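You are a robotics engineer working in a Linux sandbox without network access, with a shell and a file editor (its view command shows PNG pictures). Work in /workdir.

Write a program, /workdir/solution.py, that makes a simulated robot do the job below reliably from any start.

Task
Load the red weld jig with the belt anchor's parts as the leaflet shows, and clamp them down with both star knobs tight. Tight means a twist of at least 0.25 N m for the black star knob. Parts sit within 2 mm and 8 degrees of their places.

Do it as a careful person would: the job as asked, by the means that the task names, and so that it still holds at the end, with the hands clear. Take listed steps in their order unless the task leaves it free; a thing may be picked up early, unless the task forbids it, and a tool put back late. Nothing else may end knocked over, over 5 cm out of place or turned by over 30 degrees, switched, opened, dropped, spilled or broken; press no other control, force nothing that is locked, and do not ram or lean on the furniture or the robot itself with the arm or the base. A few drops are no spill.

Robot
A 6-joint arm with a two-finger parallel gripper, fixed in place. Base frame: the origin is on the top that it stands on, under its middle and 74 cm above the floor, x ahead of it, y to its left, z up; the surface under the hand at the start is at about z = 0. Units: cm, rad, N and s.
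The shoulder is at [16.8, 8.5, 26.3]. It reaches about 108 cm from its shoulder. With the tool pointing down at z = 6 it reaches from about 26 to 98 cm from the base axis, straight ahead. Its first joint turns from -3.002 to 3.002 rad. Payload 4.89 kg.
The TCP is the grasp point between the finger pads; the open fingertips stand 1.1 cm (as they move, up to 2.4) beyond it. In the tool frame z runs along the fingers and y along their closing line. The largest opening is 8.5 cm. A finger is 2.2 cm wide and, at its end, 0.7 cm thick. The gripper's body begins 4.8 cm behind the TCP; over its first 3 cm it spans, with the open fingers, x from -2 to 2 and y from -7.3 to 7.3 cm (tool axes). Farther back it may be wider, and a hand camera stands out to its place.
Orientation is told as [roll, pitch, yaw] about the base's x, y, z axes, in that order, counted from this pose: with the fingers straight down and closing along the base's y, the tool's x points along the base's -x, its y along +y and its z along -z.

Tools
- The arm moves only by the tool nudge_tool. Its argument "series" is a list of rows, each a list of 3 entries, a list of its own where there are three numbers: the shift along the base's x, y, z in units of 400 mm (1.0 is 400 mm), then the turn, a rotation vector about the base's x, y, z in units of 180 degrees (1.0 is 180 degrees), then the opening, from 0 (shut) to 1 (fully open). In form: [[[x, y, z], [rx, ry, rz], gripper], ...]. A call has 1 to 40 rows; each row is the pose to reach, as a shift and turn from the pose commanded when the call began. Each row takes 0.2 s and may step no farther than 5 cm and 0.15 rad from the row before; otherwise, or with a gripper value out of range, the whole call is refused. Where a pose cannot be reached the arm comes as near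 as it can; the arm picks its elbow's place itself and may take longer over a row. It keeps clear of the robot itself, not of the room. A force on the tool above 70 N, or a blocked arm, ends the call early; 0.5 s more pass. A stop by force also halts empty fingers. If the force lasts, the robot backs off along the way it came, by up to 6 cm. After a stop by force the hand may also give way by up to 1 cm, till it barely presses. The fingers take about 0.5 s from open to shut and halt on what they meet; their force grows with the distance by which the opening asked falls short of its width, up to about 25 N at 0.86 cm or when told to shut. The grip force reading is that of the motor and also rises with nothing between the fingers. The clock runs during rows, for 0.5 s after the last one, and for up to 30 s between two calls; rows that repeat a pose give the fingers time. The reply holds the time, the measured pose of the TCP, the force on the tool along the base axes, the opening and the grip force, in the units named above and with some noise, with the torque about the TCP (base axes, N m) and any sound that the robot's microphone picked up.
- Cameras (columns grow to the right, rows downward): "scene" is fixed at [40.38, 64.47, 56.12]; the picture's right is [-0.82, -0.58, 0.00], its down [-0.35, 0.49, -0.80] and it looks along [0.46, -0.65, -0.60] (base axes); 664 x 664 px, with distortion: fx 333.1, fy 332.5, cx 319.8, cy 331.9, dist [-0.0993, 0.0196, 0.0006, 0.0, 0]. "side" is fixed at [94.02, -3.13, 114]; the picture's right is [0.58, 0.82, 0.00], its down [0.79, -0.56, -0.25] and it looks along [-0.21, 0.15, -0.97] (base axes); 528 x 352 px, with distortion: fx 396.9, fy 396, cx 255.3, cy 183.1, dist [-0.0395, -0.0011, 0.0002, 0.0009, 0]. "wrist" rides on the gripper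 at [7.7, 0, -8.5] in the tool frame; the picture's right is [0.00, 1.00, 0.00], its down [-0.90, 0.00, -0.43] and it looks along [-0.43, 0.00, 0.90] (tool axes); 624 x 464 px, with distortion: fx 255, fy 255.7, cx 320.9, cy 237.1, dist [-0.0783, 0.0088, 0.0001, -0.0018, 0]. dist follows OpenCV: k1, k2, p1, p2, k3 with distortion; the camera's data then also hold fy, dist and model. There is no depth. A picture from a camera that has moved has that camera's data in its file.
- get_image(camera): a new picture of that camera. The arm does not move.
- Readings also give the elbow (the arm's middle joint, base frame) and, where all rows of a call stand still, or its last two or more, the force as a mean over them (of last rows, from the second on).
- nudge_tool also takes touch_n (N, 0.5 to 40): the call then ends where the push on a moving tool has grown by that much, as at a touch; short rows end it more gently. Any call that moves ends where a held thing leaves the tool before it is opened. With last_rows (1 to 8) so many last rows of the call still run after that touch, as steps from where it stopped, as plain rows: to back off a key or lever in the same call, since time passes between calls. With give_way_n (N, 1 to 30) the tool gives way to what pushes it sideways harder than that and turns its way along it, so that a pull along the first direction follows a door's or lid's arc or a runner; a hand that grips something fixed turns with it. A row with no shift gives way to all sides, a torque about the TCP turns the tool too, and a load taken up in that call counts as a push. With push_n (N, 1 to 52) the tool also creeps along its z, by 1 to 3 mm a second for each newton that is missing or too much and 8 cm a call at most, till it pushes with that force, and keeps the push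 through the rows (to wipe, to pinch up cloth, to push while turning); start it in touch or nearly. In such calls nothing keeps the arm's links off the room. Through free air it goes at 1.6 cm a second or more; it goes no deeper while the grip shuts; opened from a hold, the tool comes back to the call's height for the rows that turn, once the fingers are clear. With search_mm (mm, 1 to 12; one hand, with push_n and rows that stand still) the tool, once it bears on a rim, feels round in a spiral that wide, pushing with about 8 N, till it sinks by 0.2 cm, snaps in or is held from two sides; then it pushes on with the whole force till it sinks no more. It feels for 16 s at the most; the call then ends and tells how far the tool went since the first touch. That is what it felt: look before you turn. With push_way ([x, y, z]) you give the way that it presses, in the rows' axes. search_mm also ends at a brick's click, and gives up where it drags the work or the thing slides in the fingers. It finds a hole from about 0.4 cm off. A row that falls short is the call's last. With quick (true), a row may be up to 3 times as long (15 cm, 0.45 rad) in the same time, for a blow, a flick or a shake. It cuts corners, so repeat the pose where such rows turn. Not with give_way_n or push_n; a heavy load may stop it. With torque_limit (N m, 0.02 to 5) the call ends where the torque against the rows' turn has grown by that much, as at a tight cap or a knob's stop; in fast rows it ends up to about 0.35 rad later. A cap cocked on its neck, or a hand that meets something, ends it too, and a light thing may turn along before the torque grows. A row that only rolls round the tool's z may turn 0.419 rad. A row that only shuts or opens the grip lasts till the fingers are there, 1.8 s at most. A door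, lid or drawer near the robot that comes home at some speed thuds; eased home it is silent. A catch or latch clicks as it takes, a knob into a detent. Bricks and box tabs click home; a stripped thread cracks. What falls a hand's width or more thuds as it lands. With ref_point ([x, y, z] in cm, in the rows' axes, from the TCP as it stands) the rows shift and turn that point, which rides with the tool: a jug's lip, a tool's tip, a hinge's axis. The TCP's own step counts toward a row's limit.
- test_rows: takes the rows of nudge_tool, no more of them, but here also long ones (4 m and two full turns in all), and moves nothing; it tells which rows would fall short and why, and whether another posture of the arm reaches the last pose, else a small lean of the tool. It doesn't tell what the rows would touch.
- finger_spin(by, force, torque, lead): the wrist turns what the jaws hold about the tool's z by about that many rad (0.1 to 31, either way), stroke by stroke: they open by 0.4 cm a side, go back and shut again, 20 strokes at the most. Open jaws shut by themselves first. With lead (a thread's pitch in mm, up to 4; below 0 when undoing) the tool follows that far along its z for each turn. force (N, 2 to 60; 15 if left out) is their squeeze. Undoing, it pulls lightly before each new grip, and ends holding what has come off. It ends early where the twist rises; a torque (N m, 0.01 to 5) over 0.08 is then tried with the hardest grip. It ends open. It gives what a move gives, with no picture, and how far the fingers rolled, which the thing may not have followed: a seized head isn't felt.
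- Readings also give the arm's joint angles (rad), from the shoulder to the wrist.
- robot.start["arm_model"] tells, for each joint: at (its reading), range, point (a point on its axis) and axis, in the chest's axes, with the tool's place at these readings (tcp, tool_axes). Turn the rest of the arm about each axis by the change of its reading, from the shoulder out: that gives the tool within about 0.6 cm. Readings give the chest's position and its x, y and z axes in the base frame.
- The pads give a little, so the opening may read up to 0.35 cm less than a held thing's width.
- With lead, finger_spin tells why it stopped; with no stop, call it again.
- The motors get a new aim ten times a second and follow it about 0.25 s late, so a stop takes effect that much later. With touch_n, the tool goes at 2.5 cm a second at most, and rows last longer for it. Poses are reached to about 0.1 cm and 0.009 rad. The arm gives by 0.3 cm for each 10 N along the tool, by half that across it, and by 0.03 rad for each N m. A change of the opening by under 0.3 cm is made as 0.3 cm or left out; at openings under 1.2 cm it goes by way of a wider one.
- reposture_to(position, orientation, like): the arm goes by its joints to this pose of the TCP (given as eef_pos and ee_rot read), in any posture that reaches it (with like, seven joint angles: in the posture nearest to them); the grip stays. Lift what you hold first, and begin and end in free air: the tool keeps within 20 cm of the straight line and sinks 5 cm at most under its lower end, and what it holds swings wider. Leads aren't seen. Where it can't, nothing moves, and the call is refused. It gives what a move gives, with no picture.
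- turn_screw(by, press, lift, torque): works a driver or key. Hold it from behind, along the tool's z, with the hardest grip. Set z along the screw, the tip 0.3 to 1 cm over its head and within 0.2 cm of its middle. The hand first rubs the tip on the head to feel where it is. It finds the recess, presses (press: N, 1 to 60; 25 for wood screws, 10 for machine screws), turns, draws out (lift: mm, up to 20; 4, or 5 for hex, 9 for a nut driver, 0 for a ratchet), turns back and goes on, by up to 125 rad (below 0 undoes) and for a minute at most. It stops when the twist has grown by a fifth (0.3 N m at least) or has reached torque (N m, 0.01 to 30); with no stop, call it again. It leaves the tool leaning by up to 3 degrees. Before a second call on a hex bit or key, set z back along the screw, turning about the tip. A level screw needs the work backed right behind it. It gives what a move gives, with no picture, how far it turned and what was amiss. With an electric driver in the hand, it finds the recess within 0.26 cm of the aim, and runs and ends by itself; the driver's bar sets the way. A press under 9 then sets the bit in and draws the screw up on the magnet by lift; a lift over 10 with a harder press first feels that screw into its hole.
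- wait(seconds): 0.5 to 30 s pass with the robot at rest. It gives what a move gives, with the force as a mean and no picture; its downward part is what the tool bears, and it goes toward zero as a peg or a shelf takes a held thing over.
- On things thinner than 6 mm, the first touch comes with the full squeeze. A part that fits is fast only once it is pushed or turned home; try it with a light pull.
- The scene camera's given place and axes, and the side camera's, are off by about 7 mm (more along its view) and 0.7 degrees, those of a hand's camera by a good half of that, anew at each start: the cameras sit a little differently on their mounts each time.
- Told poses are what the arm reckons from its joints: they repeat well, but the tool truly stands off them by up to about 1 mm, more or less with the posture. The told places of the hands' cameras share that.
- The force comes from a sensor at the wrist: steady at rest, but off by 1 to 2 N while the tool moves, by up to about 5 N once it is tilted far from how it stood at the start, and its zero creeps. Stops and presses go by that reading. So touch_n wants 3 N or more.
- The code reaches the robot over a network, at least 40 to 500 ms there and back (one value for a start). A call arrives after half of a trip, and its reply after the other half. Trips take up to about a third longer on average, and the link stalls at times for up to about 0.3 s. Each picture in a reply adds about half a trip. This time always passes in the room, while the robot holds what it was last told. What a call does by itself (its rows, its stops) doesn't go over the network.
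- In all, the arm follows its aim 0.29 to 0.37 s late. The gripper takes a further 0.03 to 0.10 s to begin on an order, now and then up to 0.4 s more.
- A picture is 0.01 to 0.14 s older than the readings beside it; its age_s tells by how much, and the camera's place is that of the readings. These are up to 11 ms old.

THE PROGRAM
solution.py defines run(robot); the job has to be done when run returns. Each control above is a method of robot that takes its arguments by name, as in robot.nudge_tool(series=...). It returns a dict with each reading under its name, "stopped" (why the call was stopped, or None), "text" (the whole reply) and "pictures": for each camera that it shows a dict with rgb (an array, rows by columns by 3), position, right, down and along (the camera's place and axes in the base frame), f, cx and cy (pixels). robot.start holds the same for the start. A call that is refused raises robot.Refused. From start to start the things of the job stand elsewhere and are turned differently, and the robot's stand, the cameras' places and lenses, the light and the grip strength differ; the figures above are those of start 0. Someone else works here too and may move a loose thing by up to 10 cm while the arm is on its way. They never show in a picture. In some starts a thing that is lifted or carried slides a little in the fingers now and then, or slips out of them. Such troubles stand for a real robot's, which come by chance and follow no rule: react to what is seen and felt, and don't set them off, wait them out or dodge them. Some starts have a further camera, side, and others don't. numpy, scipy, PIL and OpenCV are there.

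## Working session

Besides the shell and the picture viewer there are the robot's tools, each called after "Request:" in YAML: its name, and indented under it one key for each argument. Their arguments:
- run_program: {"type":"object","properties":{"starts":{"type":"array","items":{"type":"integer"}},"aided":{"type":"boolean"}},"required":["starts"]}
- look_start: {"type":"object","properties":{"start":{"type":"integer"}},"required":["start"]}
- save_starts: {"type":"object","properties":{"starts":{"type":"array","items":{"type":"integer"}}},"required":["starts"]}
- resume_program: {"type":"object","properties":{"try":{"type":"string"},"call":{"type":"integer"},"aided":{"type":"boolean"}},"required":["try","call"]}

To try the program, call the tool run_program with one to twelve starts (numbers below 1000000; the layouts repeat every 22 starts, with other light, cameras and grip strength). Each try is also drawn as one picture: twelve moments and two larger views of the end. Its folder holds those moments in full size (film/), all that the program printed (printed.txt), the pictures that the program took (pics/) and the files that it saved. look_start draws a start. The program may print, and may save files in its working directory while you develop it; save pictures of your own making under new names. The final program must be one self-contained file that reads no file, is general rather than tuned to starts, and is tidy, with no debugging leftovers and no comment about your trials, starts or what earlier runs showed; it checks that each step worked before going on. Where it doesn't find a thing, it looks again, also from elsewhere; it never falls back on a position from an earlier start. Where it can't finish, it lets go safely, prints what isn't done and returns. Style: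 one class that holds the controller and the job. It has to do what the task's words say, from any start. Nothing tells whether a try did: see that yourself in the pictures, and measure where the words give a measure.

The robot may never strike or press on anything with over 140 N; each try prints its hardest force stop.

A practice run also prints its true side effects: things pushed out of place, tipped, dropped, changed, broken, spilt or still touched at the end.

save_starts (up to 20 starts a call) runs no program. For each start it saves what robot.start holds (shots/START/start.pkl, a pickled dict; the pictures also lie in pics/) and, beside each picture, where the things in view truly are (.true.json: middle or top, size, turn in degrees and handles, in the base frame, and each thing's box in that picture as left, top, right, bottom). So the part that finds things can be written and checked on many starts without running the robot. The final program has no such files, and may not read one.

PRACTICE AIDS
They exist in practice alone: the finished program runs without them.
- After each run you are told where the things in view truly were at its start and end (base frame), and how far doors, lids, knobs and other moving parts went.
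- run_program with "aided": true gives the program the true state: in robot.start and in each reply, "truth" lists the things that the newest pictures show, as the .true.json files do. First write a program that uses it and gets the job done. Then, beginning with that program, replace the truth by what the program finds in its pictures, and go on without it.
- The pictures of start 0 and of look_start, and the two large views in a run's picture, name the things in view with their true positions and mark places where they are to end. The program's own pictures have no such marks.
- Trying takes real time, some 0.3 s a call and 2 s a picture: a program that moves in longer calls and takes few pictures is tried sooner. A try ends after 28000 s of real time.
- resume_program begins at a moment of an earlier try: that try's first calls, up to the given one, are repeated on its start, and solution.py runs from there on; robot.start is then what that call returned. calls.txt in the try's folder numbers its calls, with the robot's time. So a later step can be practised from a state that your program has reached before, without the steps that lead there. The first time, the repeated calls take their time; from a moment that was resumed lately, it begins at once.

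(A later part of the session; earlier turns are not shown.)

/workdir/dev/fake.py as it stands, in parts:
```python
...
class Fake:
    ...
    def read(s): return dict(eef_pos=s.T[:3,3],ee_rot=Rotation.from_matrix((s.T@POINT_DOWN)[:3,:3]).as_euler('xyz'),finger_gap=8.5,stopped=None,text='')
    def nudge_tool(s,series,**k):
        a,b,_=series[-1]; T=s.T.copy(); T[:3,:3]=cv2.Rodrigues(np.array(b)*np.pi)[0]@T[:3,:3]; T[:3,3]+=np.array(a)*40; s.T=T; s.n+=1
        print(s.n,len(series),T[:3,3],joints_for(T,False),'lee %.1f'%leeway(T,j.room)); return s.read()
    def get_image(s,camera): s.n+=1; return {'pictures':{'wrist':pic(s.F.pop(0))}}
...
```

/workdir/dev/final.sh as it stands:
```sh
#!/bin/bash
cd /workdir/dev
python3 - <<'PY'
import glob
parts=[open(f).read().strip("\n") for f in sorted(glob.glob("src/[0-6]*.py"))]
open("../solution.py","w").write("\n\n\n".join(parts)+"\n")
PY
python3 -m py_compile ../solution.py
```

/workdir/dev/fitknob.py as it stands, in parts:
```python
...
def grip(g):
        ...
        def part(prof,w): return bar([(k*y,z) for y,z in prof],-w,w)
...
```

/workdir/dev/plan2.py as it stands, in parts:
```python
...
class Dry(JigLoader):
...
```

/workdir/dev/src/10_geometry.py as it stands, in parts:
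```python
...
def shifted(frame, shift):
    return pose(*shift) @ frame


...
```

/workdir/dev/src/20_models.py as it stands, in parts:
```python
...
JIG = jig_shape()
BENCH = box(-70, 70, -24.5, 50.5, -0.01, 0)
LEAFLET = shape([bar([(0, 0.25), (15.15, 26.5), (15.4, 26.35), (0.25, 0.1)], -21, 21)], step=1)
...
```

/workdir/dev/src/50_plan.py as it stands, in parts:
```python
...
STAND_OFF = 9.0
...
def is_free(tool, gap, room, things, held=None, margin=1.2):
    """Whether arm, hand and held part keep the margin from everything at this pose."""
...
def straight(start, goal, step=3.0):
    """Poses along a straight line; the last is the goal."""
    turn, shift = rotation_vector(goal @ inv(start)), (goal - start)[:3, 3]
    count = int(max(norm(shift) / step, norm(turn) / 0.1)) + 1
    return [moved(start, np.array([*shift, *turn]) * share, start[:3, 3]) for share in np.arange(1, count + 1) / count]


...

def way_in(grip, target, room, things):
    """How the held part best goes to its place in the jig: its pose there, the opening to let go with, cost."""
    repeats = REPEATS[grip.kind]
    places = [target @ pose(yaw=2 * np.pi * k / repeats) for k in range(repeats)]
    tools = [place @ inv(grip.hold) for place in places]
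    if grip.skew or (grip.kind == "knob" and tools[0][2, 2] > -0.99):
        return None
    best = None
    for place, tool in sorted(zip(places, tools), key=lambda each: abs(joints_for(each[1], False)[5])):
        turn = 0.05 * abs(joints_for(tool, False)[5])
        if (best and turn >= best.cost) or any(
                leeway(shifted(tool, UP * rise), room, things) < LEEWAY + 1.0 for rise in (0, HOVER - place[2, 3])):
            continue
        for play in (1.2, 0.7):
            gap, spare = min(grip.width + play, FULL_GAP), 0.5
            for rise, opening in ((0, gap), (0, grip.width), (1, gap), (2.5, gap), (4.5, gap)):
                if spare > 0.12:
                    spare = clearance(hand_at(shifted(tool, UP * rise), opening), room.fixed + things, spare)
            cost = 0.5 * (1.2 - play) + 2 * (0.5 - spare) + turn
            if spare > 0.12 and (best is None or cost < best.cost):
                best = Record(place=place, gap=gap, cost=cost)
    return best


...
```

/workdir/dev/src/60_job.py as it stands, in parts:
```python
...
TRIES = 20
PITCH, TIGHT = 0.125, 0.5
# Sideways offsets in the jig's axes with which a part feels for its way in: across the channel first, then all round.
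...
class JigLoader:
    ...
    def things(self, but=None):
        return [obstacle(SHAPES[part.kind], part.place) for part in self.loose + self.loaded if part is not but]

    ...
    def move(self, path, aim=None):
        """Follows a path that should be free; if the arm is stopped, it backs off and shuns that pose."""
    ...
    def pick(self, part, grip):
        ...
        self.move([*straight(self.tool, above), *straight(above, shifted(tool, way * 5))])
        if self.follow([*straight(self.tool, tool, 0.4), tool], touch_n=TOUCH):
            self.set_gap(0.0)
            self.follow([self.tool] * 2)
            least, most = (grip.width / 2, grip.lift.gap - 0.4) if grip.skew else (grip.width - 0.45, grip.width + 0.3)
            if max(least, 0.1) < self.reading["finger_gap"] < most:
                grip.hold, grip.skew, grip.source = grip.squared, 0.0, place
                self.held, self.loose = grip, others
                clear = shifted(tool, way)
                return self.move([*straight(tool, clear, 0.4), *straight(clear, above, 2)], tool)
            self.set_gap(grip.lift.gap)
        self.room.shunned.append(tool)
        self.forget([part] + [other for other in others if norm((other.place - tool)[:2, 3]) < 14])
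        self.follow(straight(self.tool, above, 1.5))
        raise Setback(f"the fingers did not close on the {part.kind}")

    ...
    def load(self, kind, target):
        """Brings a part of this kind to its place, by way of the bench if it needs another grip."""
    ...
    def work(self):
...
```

Request:
resume_program:
  try: "046_start151"
  call: 382
  aided: true

```text
start 151: the program ran to its end; ended at 1334 s after 55 calls; force stops 0; side effects: jig knob1 is still touched; picture: runs/051_start151/film.png
truly, at the start (base frame, cm): long channel middle [73.4, 5.4, 1.4], turned 48.0 degrees; deep doubler middle [48.6, -14.3, 2.1], turned -111.0 degrees; shallow closing plate middle [76.3, 45.5, 0.8], turned 176.0 degrees; copper backing block middle [45.0, -1.5, 0.7], turned -38.0 degrees; black bulkhead middle [41.6, -23.0, 2.0], turned -14.0 degrees; gold angle bracket middle [31.3, -15.0, 2.0], turned -62.0 degrees; crush tube middle [59.5, -3.1, 2.0], turned 49.0 degrees; square weld nut middle [60.0, -10.8, 0.5], turned -151.0 degrees; square weld nut middle [41.2, -5.9, 0.5], turned 160.0 degrees; yellow strap clamp middle [55.8, -6.0, 0.7], turned -135.0 degrees; copper backing block middle [99.3, 32.0, 0.7], turned -159.0 degrees; black bulkhead middle [70.5, 59.9, 2.0], turned -29.0 degrees; gold angle bracket middle [85.8, 36.9, 2.0], turned -121.0 degrees; crush tube middle [69.5, 34.9, 2.0], turned 70.0 degrees; square weld nut middle [93.1, 38.3, 0.5], turned -18.0 degrees; square weld nut middle [97.9, 40.3, 0.5], turned -56.0 degrees
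truly, at the end (base frame, cm): long channel middle [60.5, 17.3, 4.6], turned 45.0 degrees; deep doubler middle [60.5, 17.2, 5.6], turned -135.0 degrees; shallow closing plate middle [60.5, 17.3, 8.6], turned 45.0 degrees; copper backing block middle [53.7, 10.7, 2.3], turned -135.0 degrees; black bulkhead middle [55.2, 11.8, 5.5], turned -46.0 degrees; gold angle bracket middle [61.8, 25.8, 5.0], turned -135.0 degrees; square weld nut middle [68.4, 25.3, 4.0], turned -135.0 degrees; square weld nut middle [52.5, 9.4, 4.0], turned 135.0 degrees; yellow strap clamp middle [57.6, 6.9, 6.5], turned 45.0 degrees; black bulkhead middle [65.9, 22.5, 5.5], turned 135.0 degrees; gold angle bracket middle [51.9, 15.9, 5.0], turned -135.0 degrees; square weld nut middle [51.6, 16.1, 3.7], turned -45.0 degrees; square weld nut middle [61.5, 26.0, 3.7], turned -135.0 degrees; yellow strap clamp middle [70.9, 20.1, 6.5], turned 45.0 degrees; black star knob middle [57.7, 6.8, 8.5], turned -129.0 degrees; black star knob middle [70.9, 20.1, 8.5], turned 75.0 degrees
t 1207.6 [0.01, -0.018, -0.234] [0.02, 0.02, 0.0] fingers rolled: 4.939 strokes: 4 stopped: the twist at the wrist rose to the torque asked for
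0.35 [('nnel', 4.5, 45.0, 2, 6.0), ('late', 8.3, 45.0, 2, 9.2), ('knob', 8.5, 106.0, 0, 9.8)]
wait [('nnel', 4.5, 45.0, 2, 6.0), ('late', 8.3, 45.0, 2, 9.2), ('knob', 8.5, 106.0, 0, 9.8)]
wait [('nnel', 4.5, 45.0, 2, 6.0), ('late', 8.3, 45.0, 2, 9.2), ('knob', 8.5, 106.0, 0, 9.8)]
wait [('nnel', 4.5, 45.0, 2, 6.0), ('late', 8.3, 45.0, 2, 9.2), ('knob', 8.5, 106.0, 0, 9.8)]
zero [0.01, 0.05, 0.02]
shut 3.75 [0.03, 0.04, 0.01] -0.234
yaw -14.9 Tz 0.43 [('nnel', 4.5, 45.0, 3, 6.0), ('late', 8.4, 45.0, 2, 9.2), ('knob', 8.5, 104.0, 0, 9.8)]
yaw -17.1 Tz 0.47 [('nnel', 4.5, 45.0, 3, 6.0), ('late', 8.4, 45.0, 2, 9.2), ('knob', 8.5, 102.0, 0, 9.8)]
yaw -19.3 Tz 0.51 [('nnel', 4.5, 45.0, 3, 6.0), ('late', 8.4, 45.0, 2, 9.2), ('knob', 8.5, 100.0, 0, 9.8)]
yaw -21.6 Tz 0.52 [('nnel', 4.5, 45.0, 3, 6.0), ('late', 8.4, 45.0, 2, 9.2), ('knob', 8.5, 98.0, 0, 9.8)]
yaw -23.9 Tz 0.64 [('nnel', 4.5, 45.0, 3, 6.0), ('late', 8.4, 45.0, 2, 9.2), ('knob', 8.5, 96.0, 0, 9.8)]
yaw -26.0 Tz 0.62 [('nnel', 4.5, 45.0, 3, 6.0), ('late', 8.4, 45.0, 2, 9.2), ('knob', 8.5, 94.0, 0, 9.8)]
yaw -28.2 Tz 0.62 [('nnel', 4.5, 45.0, 3, 6.0), ('late', 8.4, 45.0, 2, 9.2), ('knob', 8.5, 91.0, 0, 9.8)]
yaw -30.5 Tz 0.70 [('nnel', 4.5, 45.0, 3, 6.1), ('late', 8.4, 45.0, 3, 9.3), ('knob', 8.5, 89.0, 0, 9.8)]
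yaw -33.0 Tz 0.67 [('nnel', 4.5, 45.0, 4, 6.1), ('late', 8.5, 45.0, 3, 9.3), ('knob', 8.5, 87.0, 0, 9.8)]
yaw -35.2 Tz 0.66 [('nnel', 4.6, 45.0, 4, 6.2), ('late', 8.5, 45.0, 3, 9.4), ('knob', 8.5, 84.0, 0, 9.8)]
yaw -37.5 Tz 0.61 [('nnel', 4.6, 45.0, 5, 6.2), ('late', 8.5, 45.0, 3, 9.4), ('knob', 8.5, 82.0, 0, 9.8)]
yaw -39.7 Tz 0.59 [('nnel', 4.6, 45.0, 5, 6.2), ('late', 8.5, 45.0, 3, 9.4), ('knob', 8.5, 80.0, 0, 9.8)]
yaw -42.2 Tz 0.70 [('nnel', 4.6, 45.0, 6, 6.3), ('late', 8.6, 45.0, 4, 9.5), ('knob', 8.5, 78.0, 0, 9.8)]
yaw -44.4 Tz 0.69 [('nnel', 4.6, 45.0, 6, 6.3), ('late', 8.6, 45.0, 4, 9.5), ('knob', 8.5, 75.0, 0, 9.8)]
```

```bash
cd /workdir; cat > solution.py <<'EOF'
import numpy as np
def show(robot, tag):
    seen = {}
    for cam in ("wrist", "scene"):
        for t in robot.get_image(camera=cam).get("truth", []):
            seen[(t["name"], str(t.get("centre")))] = t
    print(tag, [(t["name"][-4:], t["centre"][0], t["centre"][2], t["yaw"], t["tilt"]) for t in seen.values()
                if any(k in t["name"] for k in ("channel", "plate", "knob"))])
def go(robot, d, gap=0.68, n=10, **k):
    return robot.nudge_tool(series=[[(np.array(d) * min(i + 1, n) / n / 40).tolist(), [0, 0, 0], gap] for i in range(n + 1)], **k)
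def run(robot):
    r = robot.finger_spin(by=25, lead=1.25, torque=0.4)
    show(robot, "second 0.4")
    go(robot, [0, 0, 6]); go(robot, [-13.29, -13.29, 0]); show(robot, "above")
    r = go(robot, [0, 0, -6], n=15, touch_n=6); print(r["eef_pos"], r["stopped"])
    for torque in (0.1, 0.2, 0.3, 0.4, 0.5):
        r = robot.finger_spin(by=3, lead=1.25, torque=torque)
        print(torque, "t", r["t"], r["ee_rot"][2], " ".join(r["text"].split("\n")[-3:])[-100:-30])
        show(robot, "  ")
    go(robot, [0, 0, 6]); show(robot, "end")
EOF
```

```text
(no output)
```

Request:
resume_program:
  try: "046_start151"
  call: 382
  aided: true

```text
start 151: the program ran to its end; ended at 1287 s after 26 calls; force stops 0; side effects: none; picture: runs/052_start151/film.png
truly, at the start (base frame, cm): long channel middle [73.4, 5.4, 1.4], turned 48.0 degrees; deep doubler middle [48.6, -14.3, 2.1], turned -111.0 degrees; shallow closing plate middle [76.3, 45.5, 0.8], turned 176.0 degrees; copper backing block middle [45.0, -1.5, 0.7], turned -38.0 degrees; black bulkhead middle [41.6, -23.0, 2.0], turned -14.0 degrees; gold angle bracket middle [31.3, -15.0, 2.0], turned -62.0 degrees; crush tube middle [59.5, -3.1, 2.0], turned 49.0 degrees; square weld nut middle [60.0, -10.8, 0.5], turned -151.0 degrees; square weld nut middle [41.2, -5.9, 0.5], turned 160.0 degrees; yellow strap clamp middle [55.8, -6.0, 0.7], turned -135.0 degrees; copper backing block middle [99.3, 32.0, 0.7], turned -159.0 degrees; black bulkhead middle [70.5, 59.9, 2.0], turned -29.0 degrees; gold angle bracket middle [85.8, 36.9, 2.0], turned -121.0 degrees; crush tube middle [69.5, 34.9, 2.0], turned 70.0 degrees; square weld nut middle [93.1, 38.3, 0.5], turned -18.0 degrees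; square weld nut middle [97.9, 40.3, 0.5], turned -56.0 degrees
truly, at the end (base frame, cm): long channel middle [60.5, 17.3, 4.5], turned 45.0 degrees; deep doubler middle [60.5, 17.3, 5.5], turned -135.0 degrees; shallow closing plate middle [60.4, 17.3, 8.4], turned 45.0 degrees; copper backing block middle [53.7, 10.7, 2.3], turned -135.0 degrees; black bulkhead middle [55.1, 11.8, 5.4], turned -45.0 degrees; gold angle bracket middle [61.8, 25.8, 5.0], turned -135.0 degrees; crush tube middle [58.6, 15.5, 5.6], turned 96.0 degrees; square weld nut middle [68.4, 25.3, 3.8], turned -135.0 degrees; square weld nut middle [52.5, 9.4, 3.8], turned 135.0 degrees; yellow strap clamp middle [57.6, 6.8, 6.5], turned 45.0 degrees; black bulkhead middle [65.8, 22.6, 5.4], turned 135.0 degrees; gold angle bracket middle [51.9, 15.9, 5.0], turned -135.0 degrees; square weld nut middle [51.6, 16.1, 3.7], turned -45.0 degrees; square weld nut middle [61.5, 26.0, 3.7], turned -135.0 degrees; yellow strap clamp middle [70.9, 20.1, 6.5], turned 45.0 degrees; black star knob middle [57.6, 6.8, 8.5], turned -136.0 degrees
second 0.4 [('nnel', 60.4, 4.5, 45.0, 2), ('late', 60.4, 8.3, 45.0, 2), ('knob', 57.6, 8.5, -130.0, 0), ('knob', 70.9, 8.5, 111.0, 0)]
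above [('nnel', 60.4, 4.5, 45.0, 2), ('late', 60.4, 8.3, 45.0, 2), ('knob', 57.6, 8.5, -130.0, 0)]
[57.66, 6.8, 11.24] None
0.1 t 1230.5 -0.167 fingers rolled: 0.0 strokes: 2 stopped: the twist at the wris
   [('nnel', 60.5, 4.5, 45.0, 3), ('late', 60.4, 8.4, 45.0, 2), ('knob', 57.6, 8.5, -131.0, 0)]
0.2 t 1243.3 -0.18 fingers rolled: 0.0 strokes: 2 stopped: the twist at the wris
   [('nnel', 60.5, 4.5, 45.0, 3), ('late', 60.4, 8.4, 45.0, 2), ('knob', 57.6, 8.5, -132.0, 0)]
0.3 t 1256.4 -0.197 fingers rolled: 0.0 strokes: 2 stopped: the twist at the wris
   [('nnel', 60.5, 4.5, 45.0, 3), ('late', 60.4, 8.4, 45.0, 2), ('knob', 57.6, 8.5, -133.0, 0)]
0.4 t 1269.5 -0.22 fingers rolled: 0.0 strokes: 2 stopped: the twist at the wris
   [('nnel', 60.5, 4.5, 45.0, 3), ('late', 60.4, 8.4, 45.0, 2), ('knob', 57.6, 8.5, -134.0, 0)]
0.5 t 1282.5 -0.26 fingers rolled: 0.0 strokes: 2 stopped: the twist at the wris
   [('nnel', 60.5, 4.5, 45.0, 3), ('late', 60.4, 8.4, 45.0, 2), ('knob', 57.6, 8.5, -136.0, 0)]
end [('nnel', 60.5, 4.5, 45.0, 3), ('late', 60.4, 8.4, 45.0, 2), ('knob', 57.6, 8.5, -136.0, 0)]
```

```bash
cd /workdir; cp solution.py dev/probe_knob.py; ./dev/final.sh; cmp solution.py dev/final_046.py && echo restored
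```

```text
restored
```

```bash
cd /workdir; sed -i 's/^PITCH, TIGHT = 0.125, 0.5$/PITCH, TIGHT = 0.125, 0.44/' dev/src/60_job.py; grep -n "^PITCH" dev/src/60_job.py; python3 - <<'EOF'
import glob,json,numpy as np
d='/workdir/runs/046_start147'
calls=[l.split() for l in open(d+'/calls.txt')]
gi=[c for c in calls if c[3]=='get_image']
js=sorted(glob.glob(d+'/pics/*wrist.json'))
print(len(gi),len(js))
js=js[-len(gi):]
for c,j in zip(gi,js):
    if 225<int(c[0])<300:
        m=json.load(open(j)); print(c[0],c[1],j.split('/')[-1],np.round(m['position'],1),np.round(m['along'],2))
print(' '.join('%s:%s%s'%(c[0],c[1],c[3][0]) for c in calls[225:300]))
EOF
```

```text
12:PITCH, TIGHT = 0.125, 0.44
154 155
232 532.0 273_wrist.json [ 67.  -12.3  22.1] [ 0.   -0.43 -0.9 ]
237 542.7 278_wrist.json [ 66.9 -12.3  23.3] [-0.   -0.43 -0.9 ]
239 548.0 280_wrist.json [ 88.8 -15.   20.4] [ 0.31  0.29 -0.9 ]
246 561.8 288_wrist.json [ 52.3 -22.9  22.4] [ 0.43 -0.01 -0.9 ]
248 564.2 290_wrist.json [ 52.8 -23.2  23.3] [ 0.41  0.   -0.91]
256 579.5 298_wrist.json [ 52.9 -22.9  28.8] [ 0.4  -0.01 -0.91]
258 586.2 300_wrist.json [ 66.6 -48.2  20.1] [-0.43 -0.01 -0.9 ]
267 605.2 310_wrist.json [ 44.1 -42.6  25.6] [ 0.66 -0.28 -0.7 ]
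269 609.2 312_wrist.json [ 53.1 -63.   25.6] [ 0.29  0.65 -0.7 ]
271 616.9 314_wrist.json [ 73.3 -41.6  25.7] [-0.66 -0.28 -0.7 ]
273 619.6 317_wrist.json [ 64.6 -33.5  25.6] [-0.27 -0.66 -0.7 ]
275 632.2 319_wrist.json [ 66.8 -33.3  24.3] [-0.36 -0.62 -0.7 ]
277 635.9 321_wrist.json [ 46.7 -36.6  24.3] [ 0.5  -0.51 -0.7 ]
279 638.1 323_wrist.json [ 45.1 -37.4  24.3] [ 0.62 -0.35 -0.7 ]
281 641.9 325_wrist.json [ 63.8 -28.8  24.2] [-0.18 -0.69 -0.7 ]
283 644.0 327_wrist.json [ 59.5 -18.4  24.4] [-0.   -0.71 -0.7 ]
285 647.6 329_wrist.json [ 43.5 -31.3  24.2] [ 0.69 -0.19 -0.7 ]
287 649.7 331_wrist.json [ 37.3 -19.8  25.7] [ 0.66 -0.27 -0.7 ]
289 653.7 334_wrist.json [ 46.3 -40.2  25.6] [ 0.28  0.66 -0.7 ]
291 661.4 336_wrist.json [ 66.4 -18.8  25.6] [-0.66 -0.28 -0.7 ]
293 664.2 338_wrist.json [ 57.7 -10.6  25.7] [-0.28 -0.66 -0.7 ]
295 679.1 340_wrist.json [ 53.2 -19.8  25.7] [ 0.66 -0.27 -0.7 ]
297 683.3 342_wrist.json [ 62.3 -40.1  25.7] [ 0.28  0.66 -0.7 ]
299 691.0 345_wrist.json [ 82.4 -18.8  25.6] [-0.66 -0.28 -0.7 ]
226:521.0n 227:524.6n 228:525.8n 229:526.9n 230:529.5n 231:532.0n 232:532.0g 233:533.4n 234:539.3n 235:540.5n 236:542.7n 237:542.7g 238:548.0n 239:548.0g 240:549.7n 241:553.2n 242:554.4n 243:555.6n 244:558.1n 245:561.7n 246:561.8g 247:564.1n 248:564.2g 249:565.6n 250:568.8n 251:571.1n 252:573.1n 253:576.1n 254:577.3n 255:579.5n 256:579.5g 257:586.2n 258:586.2g 259:587.9n 260:591.5n 261:592.6n 262:593.8n 263:595.8n 264:596.8n 265:599.0n 266:605.2n 267:605.2g 268:609.1n 269:609.2g 270:616.8n 271:616.9g 272:619.6n 273:619.6g 274:632.1n 275:632.2g 276:635.9n 277:635.9g 278:638.1n 279:638.1g 280:641.8n 281:641.9g 282:644.0n 283:644.0g 284:647.5n 285:647.6g 286:649.6n 287:649.7g 288:653.6n 289:653.7g 290:661.3n 291:661.4g 292:664.1n 293:664.2g 294:679.0n 295:679.1g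 296:683.2n 297:683.3g 298:691.0n 299:691.0g 300:693.7n
```

View /workdir/runs/046_start147/film.png

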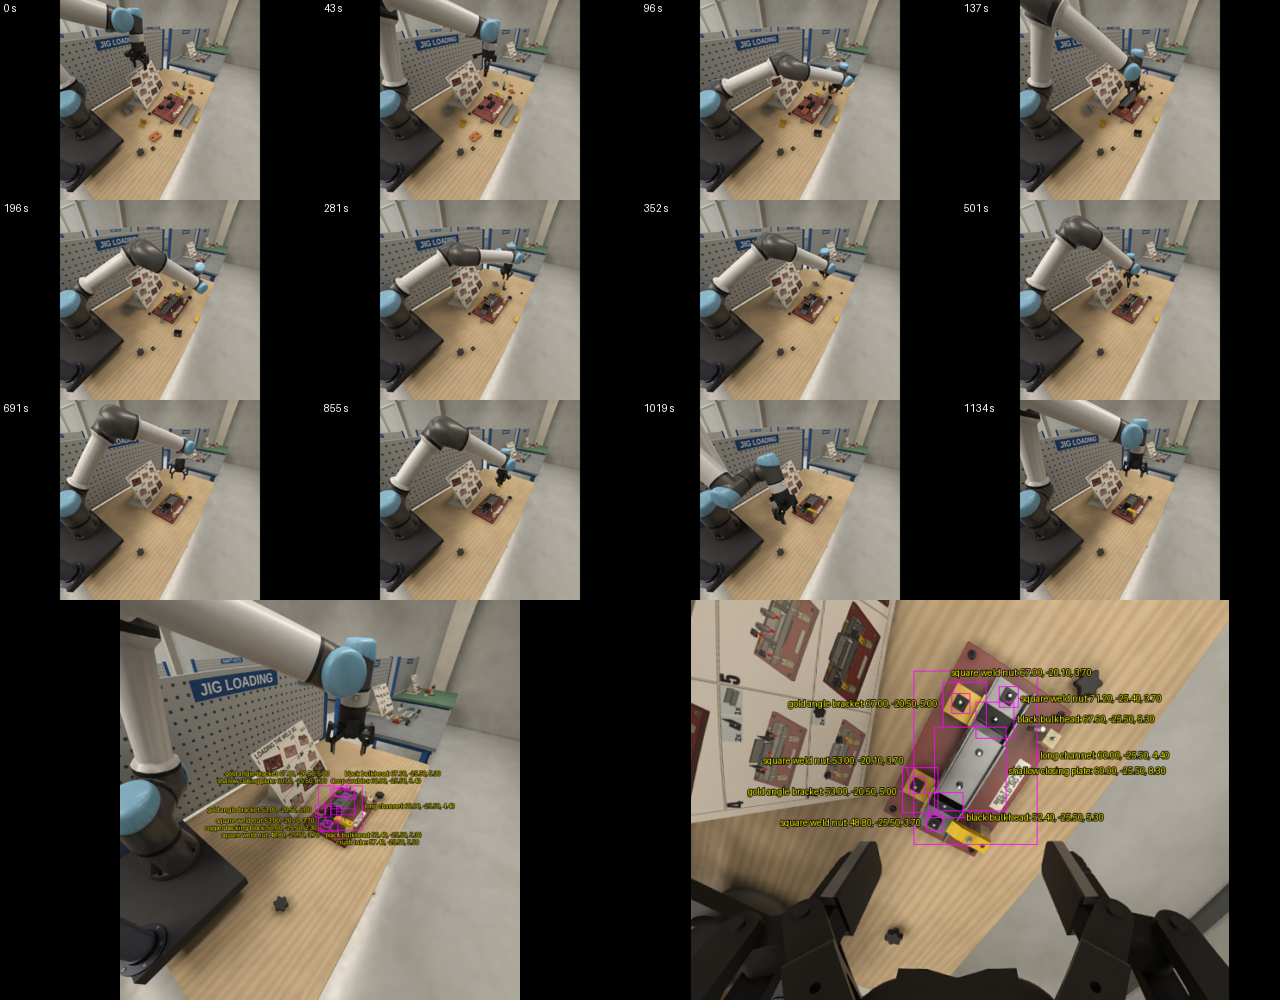

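```bash
cd /workdir/dev; python3 - <<'EOF'
def sub(f,a,b):
    s=open(f).read(); assert s.count(a)==1,(f,a); open(f,'w').write(s.replace(a,b))
sub('src/20_models.py','BENCH = box(-70, 70, -24.5, 50.5, -0.01, 0)','BENCH_FRONT = -24.5\nBENCH = box(-70, 70, BENCH_FRONT, 50.5, -0.01, 0)')
sub('src/50_plan.py','''def way_in(grip, target, room, things):''','''def lifting_path(grip, tool, jig, room, things):
    """Poses that lift the gripped part; near the bench's edge they slant inward if there is room."""
    clear, above = (shifted(tool, grip.lift.way * length) for length in (1, STAND_OFF))
    inward = jig[:3, 1] * max(BENCH_FRONT + 10 - (inv(jig) @ above)[1, 3], 0)
    slants = (straight(clear, shifted(above, inward * share), 2) for share in (1, 0.5))
    free = (path for path in slants if all(is_free(step, grip.width, room, things, grip, 0.8) for step in path))
    return [*straight(tool, clear, 0.4), *next(free, straight(clear, above, 2))]


def way_in(grip, target, room, things):''')
sub('src/60_job.py','''                clear = shifted(tool, way)
                return self.move([*straight(tool, clear, 0.4), *straight(clear, above, 2)], tool)''','''                return self.move(lifting_path(grip, tool, self.jig, self.room, self.things()), tool)''')
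EOF
./final.sh; cat t56.py | head -60
```

```text
import sys,os
exec(open('plan2.py').read().split("if __name__")[0])
class Rec(Dry):
    def travel(s,goal,gap=None):
        s.rec=[] if s.held else None; s.T0=s.T
        Dry.travel(s,goal,gap)
        if s.held:
            J=inv(s.jig); P=np.array([(J@t@s.held.hold)[:3,3] for t in [s.T0,*s.rec]]); seg=norm(np.diff(P,axis=0),axis=1); M=(P[1:]+P[:-1])/2
            js=np.array([joints_for(t,False) for t in [s.T0,*s.rec]])
            s.stat.append((s.held.kind,seg.sum(),seg[M[:,1]<-17].sum(),seg[M[:,1]<-22].sum(),seg[(abs(M[:,0])<15)&(abs(M[:,1])<9)].sum(),P[:,2].max(),min(P[0,1],P[-1,1])-P[:,1].min(),P[:,1].min(),abs(np.diff(js,axis=0)).max(),len(P)))
        s.rec=None
    rec=None
    def follow(s,path,aim=None,**k):
        if s.rec is not None: s.rec+=path
        return Dry.follow(s,path,aim,**k)
W={}
for f in sorted(glob.glob('/workdir/runs/0[34]*/world.pkl')): W[int(f.split('start')[1].split('/')[0])%22]=f
tot=[]
for L in [l for l in sorted(W) if l%2==int(sys.argv[1])]:
    t=time.time(); d=Rec(pickle.load(open(W[L],'rb'))); d.stat=[]; d.work(); S=np.array([r[1:] for r in d.stat]); tot.append([*S[:,:4].sum(0),len(S),S[:,-1].sum()])
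    print(L,'%.0fs'%(time.time()-t),'n',len(S),'len %.0f edge %.0f off %.0f jig %.0f'%tuple(S[:,:4].sum(0)),'zmax %.0f dj %.2f'%(S[:,4].max(),S[:,7].max()),'bulges',[(r[0],round(r[6]),round(r[7])) for r in d.stat if r[6]>2 and r[7]<-17],[o[:30] for o in d.out if o[0] in '<L'],flush=True)
print(np.sum(tot,0))
```

```bash
cd /workdir/dev; export OMP_NUM_THREADS=1 OPENBLAS_NUM_THREADS=1; sed -n 1,60p plan2.py | cut -c1-220; cat > t74.py <<'EOF'
import sys,os
exec(open('plan2.py').read().split("if __name__")[0])
class Rec(Dry):
    def pick(s,part,grip):
        tool=part.place@inv(grip.hold); o=Dry.pick(s,part,grip)
        path=lifting_path(s.held,tool,s.jig,s.room,s.things()); J=inv(s.jig)
        y0=(J@tool)[1,3]; y1=(J@shifted(tool,grip.lift.way*STAND_OFF))[1,3]; y2=(J@path[-1])[1,3]
        step=max(norm((a-b)[:3,3]) for a,b in zip([tool,*path],path)); assert step<4
        if y1<-14.5: s.stat.append('%s %.0f/%.0f>%.0f'%(part.kind[:4],y0+24.5,y1+24.5,y2+24.5))
        s.T=path[-1]; return o
W={}
for f in sorted(glob.glob('/workdir/runs/0[34]*/world.pkl')): W[int(f.split('start')[1].split('/')[0])%22]=f
for L in [l for l in sorted(W) if l%2==int(sys.argv[1])]:
    t=time.time(); d=Rec(pickle.load(open(W[L],'rb'))); d.stat=[]; d.work()
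    print(L,'%.0fs'%(time.time()-t),len(d.loaded),d.stat,flush=True)
EOF
(timeout 560 python3 t74.py 0 > o1.txt 2>&1 &  timeout 560 python3 t74.py 1 > o2.txt 2>&1; wait); grep -v "^Trying" o1.txt o2.txt | cut -c1-260
```

```text
import pickle,glob,sys,time,numpy as np
exec(''.join(open(f).read()+'\n\n' for f in sorted(glob.glob('/workdir/dev/src/[0-6]*.py'))))
np.set_printoptions(precision=1,suppress=True,linewidth=200)
class Rob:
    class Refused(Exception): pass
class Dry(JigLoader):
    def __init__(s,w):
        s.robot=Rob; s.T=w['jig']@pose(0,-12,45); s.T=pose(*s.T[:3,3])@POINT_DOWN; s.slack=0.0; s.doubted=[]; s.gap=FULL_GAP; s.jig=w['jig']; s.leaflet=w['leaflet']; s.leaflet_home=s.held=None
        s.room=make_room(s.jig,s.leaflet); s.loose=[Record(kind=k,place=p) for k,p in w['parts']]; s.loaded=[]; s.lost=[]; s.jig_views=[]; s.out=[]
        s.mount=np.eye(4); s.mount[:3]=np.array([[0,1,0],[-.9,0,-.43],[-.43,0,.9],[7.7,0,-8.5]]).T; s.reading=dict(finger_gap=1)
    @property
    def tool(s): return s.T
    def follow(s,path,aim=None,**k): s.T=path[-1]; return True
    def look(s): return Record(tool=s.T)
    def survey(s): pass
    def sight_leaflet(s): pass
    def search(s,*a): pass
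    def carry_leaflet(s,path):
        a=s.leaflet; JigLoader.carry_leaflet(s,path); s.out.append('LEAFLET by %s yaw %.1f'%(inv(s.jig)[:2,:3]@(s.leaflet-a)[:3,3],yaw_of(inv(a)@s.leaflet)))
    def pick(s,part,g):
        s.travel(shifted(part.place@inv(g.hold),g.lift.way*STAND_OFF),max(g.lift.gap,3.0))
        if g.cost>3.5 or not g.direct: s.out.append('%s r%.0f c%.1f lean%.0f w%.1f%s'%(part.kind,norm(part.place[:2,3]-SHOULDER[:2]),g.cost,np.degrees(np.arccos(min(1,-(part.place@inv(g.hold))[2,2]))),g.width,'' if g.dir
        s.held=g; s.loose=[o for o in s.loose if o is not part]; g.hold,g.skew,g.source=g.squared,0.0,part.place
    def let_go(s,gap):
        s.last=s.held; s.at=s.T@s.held.hold; JigLoader.let_go(s,gap)
    def park(s,target=None):
        JigLoader.park(s,target); s.lost.clear(); s.loose.append(Record(kind=s.last.kind,place=settled(s.last.kind,s.at)))
    def insert(s,target):
        e=way_in(s.held,s.jig@target,s.room,s.things())
        if e is None: return None
        k=s.held.kind; local=inv(s.jig)@e.place; s.travel(shifted(e.place,UP*(HOVER-local[2,3]))@inv(s.held.hold)); s.T=e.place@inv(s.held.hold); s.let_go(e.gap); return Record(kind=k,place=e.place)
    def check_seat(s,p): s.loaded.append(p); return True
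    def has_fallen_home(s,*a): return False
    def persist(s,step,*a):
        def f(*a):
            try: return step(*a)
            except Setback as e:
                if 'does not go in' not in str(e): s.out.append('<%s>'%e)
                raise
        return JigLoader.persist(s,f,*a)
def simulate(w):
    d=Dry(w); d.work(); return d.out
if __name__=='__main__':
  for a in sys.argv[1:]:
    t=time.time(); w=pickle.load(open(f'worlds/{a}.pkl' if a.isdigit() else a,'rb')); o=simulate(w); print(a,'%.0fs'%(time.time()-t),'; '.join(o),flush=True)
o1.txt:0 44s 19 ['chan 6/6>10', 'bulk 9/9>10', 'nut 6/6>10', 'nut 8/8>10', 'stra 9/9>10']
o1.txt:2 12s 19 ['chan 9/9>10', 'stra 6/6>10']
o1.txt:4 21s 19 ['bloc 9/9>10', 'bloc 6/6>10', 'chan 9/9>10', 'brac 5/5>10', 'doub 10/10>10', 'doub 9/9>10', 'tube 2/2>10', 'knob 6/6>10']
o1.txt:6 14s 19 ['bloc 9/9>10', 'chan 9/9>10']
o1.txt:8 20s 19 ['chan 7/7>10', 'stra 9/9>10', 'knob 7/7>10']
o1.txt:10 55s 19 ['chan 8/8>10', 'stra 7/7>10']
o1.txt:12 14s 19 ['chan 7/7>10', 'nut 4/4>10', 'knob 6/6>10']
o1.txt:14 8s 19 ['chan 8/8>10', 'stra 5/5>10']
o1.txt:16 14s 19 ['chan 9/9>10', 'bulk 6/6>10', 'nut 4/4>10', 'nut 7/7>10', 'nut 6/6>10']
o1.txt:18 11s 19 ['bloc 4/4>7', 'chan 7/7>10', 'stra 6/6>10', 'knob 8/8>10']
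o1.txt:20 41s 19 ['bloc 9/6>10', 'chan 9/9>10', 'knob 5/5>10']
o2.txt:1 17s 19 ['chan 6/6>10', 'bulk 5/5>10', 'nut 1/1>10', 'stra 7/7>10']
o2.txt:3 12s 19 ['tube 2/2>10', 'stra 7/7>10']
o2.txt:5 14s 19 ['bloc 9/9>10', 'chan 7/7>10', 'nut 4/4>10', 'nut 8/8>10', 'knob 9/9>10']
o2.txt:7 14s 19 ['chan 7/7>10', 'bulk 6/6>10', 'bulk 6/6>10', 'nut 7/7>10', 'nut 9/9>10']
o2.txt:9 12s 19 ['chan 8/8>10', 'tube 5/5>10', 'nut 3/4>10', 'knob 10/10>10']
o2.txt:11 15s 19 ['chan 9/9>10', 'nut 7/9>10', 'knob 10/10>10']
o2.txt:13 13s 19 ['chan 6/6>10', 'doub 10/9>10', 'nut 8/8>10', 'stra 7/7>7']
o2.txt:15 28s 19 ['chan 8/8>10', 'bulk 8/8>10', 'nut 8/8>10', 'stra 2/2>10']
o2.txt:17 13s 19 ['chan 8/8>10', 'nut 2/2>10', 'nut 5/5>10', 'stra 7/7>10']
o2.txt:19 24s 19 ['bloc 8/9>10', 'chan 7/7>10', 'bulk 10/10>10', 'nut 5/5>10', 'stra 7/7>10']
o2.txt:21 9s 19 ['chan 10/10>10', 'bulk 10/10>10', 'nut 2/2>10', 'stra 4/4>10', 'knob 6/6>10']
```

```bash
cd /workdir; ./dev/final.sh; diff dev/final_046.py solution.py; awk 'length>120' solution.py; cp solution.py dev/final_053.py
```

```text
214c214,215
< BENCH = box(-70, 70, -24.5, 50.5, -0.01, 0)
---
> BENCH_FRONT = -24.5
> BENCH = box(-70, 70, BENCH_FRONT, 50.5, -0.01, 0)
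1257a1259,1267
> def lifting_path(grip, tool, jig, room, things):
>     """Poses that lift the gripped part; near the bench's edge they slant inward if there is room."""
>     clear, above = (shifted(tool, grip.lift.way * length) for length in (1, STAND_OFF))
>     inward = jig[:3, 1] * max(BENCH_FRONT + 10 - (inv(jig) @ above)[1, 3], 0)
>     slants = (straight(clear, shifted(above, inward * share), 2) for share in (1, 0.5))
>     free = (path for path in slants if all(is_free(step, grip.width, room, things, grip, 0.8) for step in path))
>     return [*straight(tool, clear, 0.4), *next(free, straight(clear, above, 2))]
> 
> 
1468c1478
< PITCH, TIGHT = 0.125, 0.5
---
> PITCH, TIGHT = 0.125, 0.44
1832,1833c1842
<                 clear = shifted(tool, way)
<                 return self.move([*straight(tool, clear, 0.4), *straight(clear, above, 2)], tool)
---
>                 return self.move(lifting_path(grip, tool, self.jig, self.room, self.things()), tool)
```

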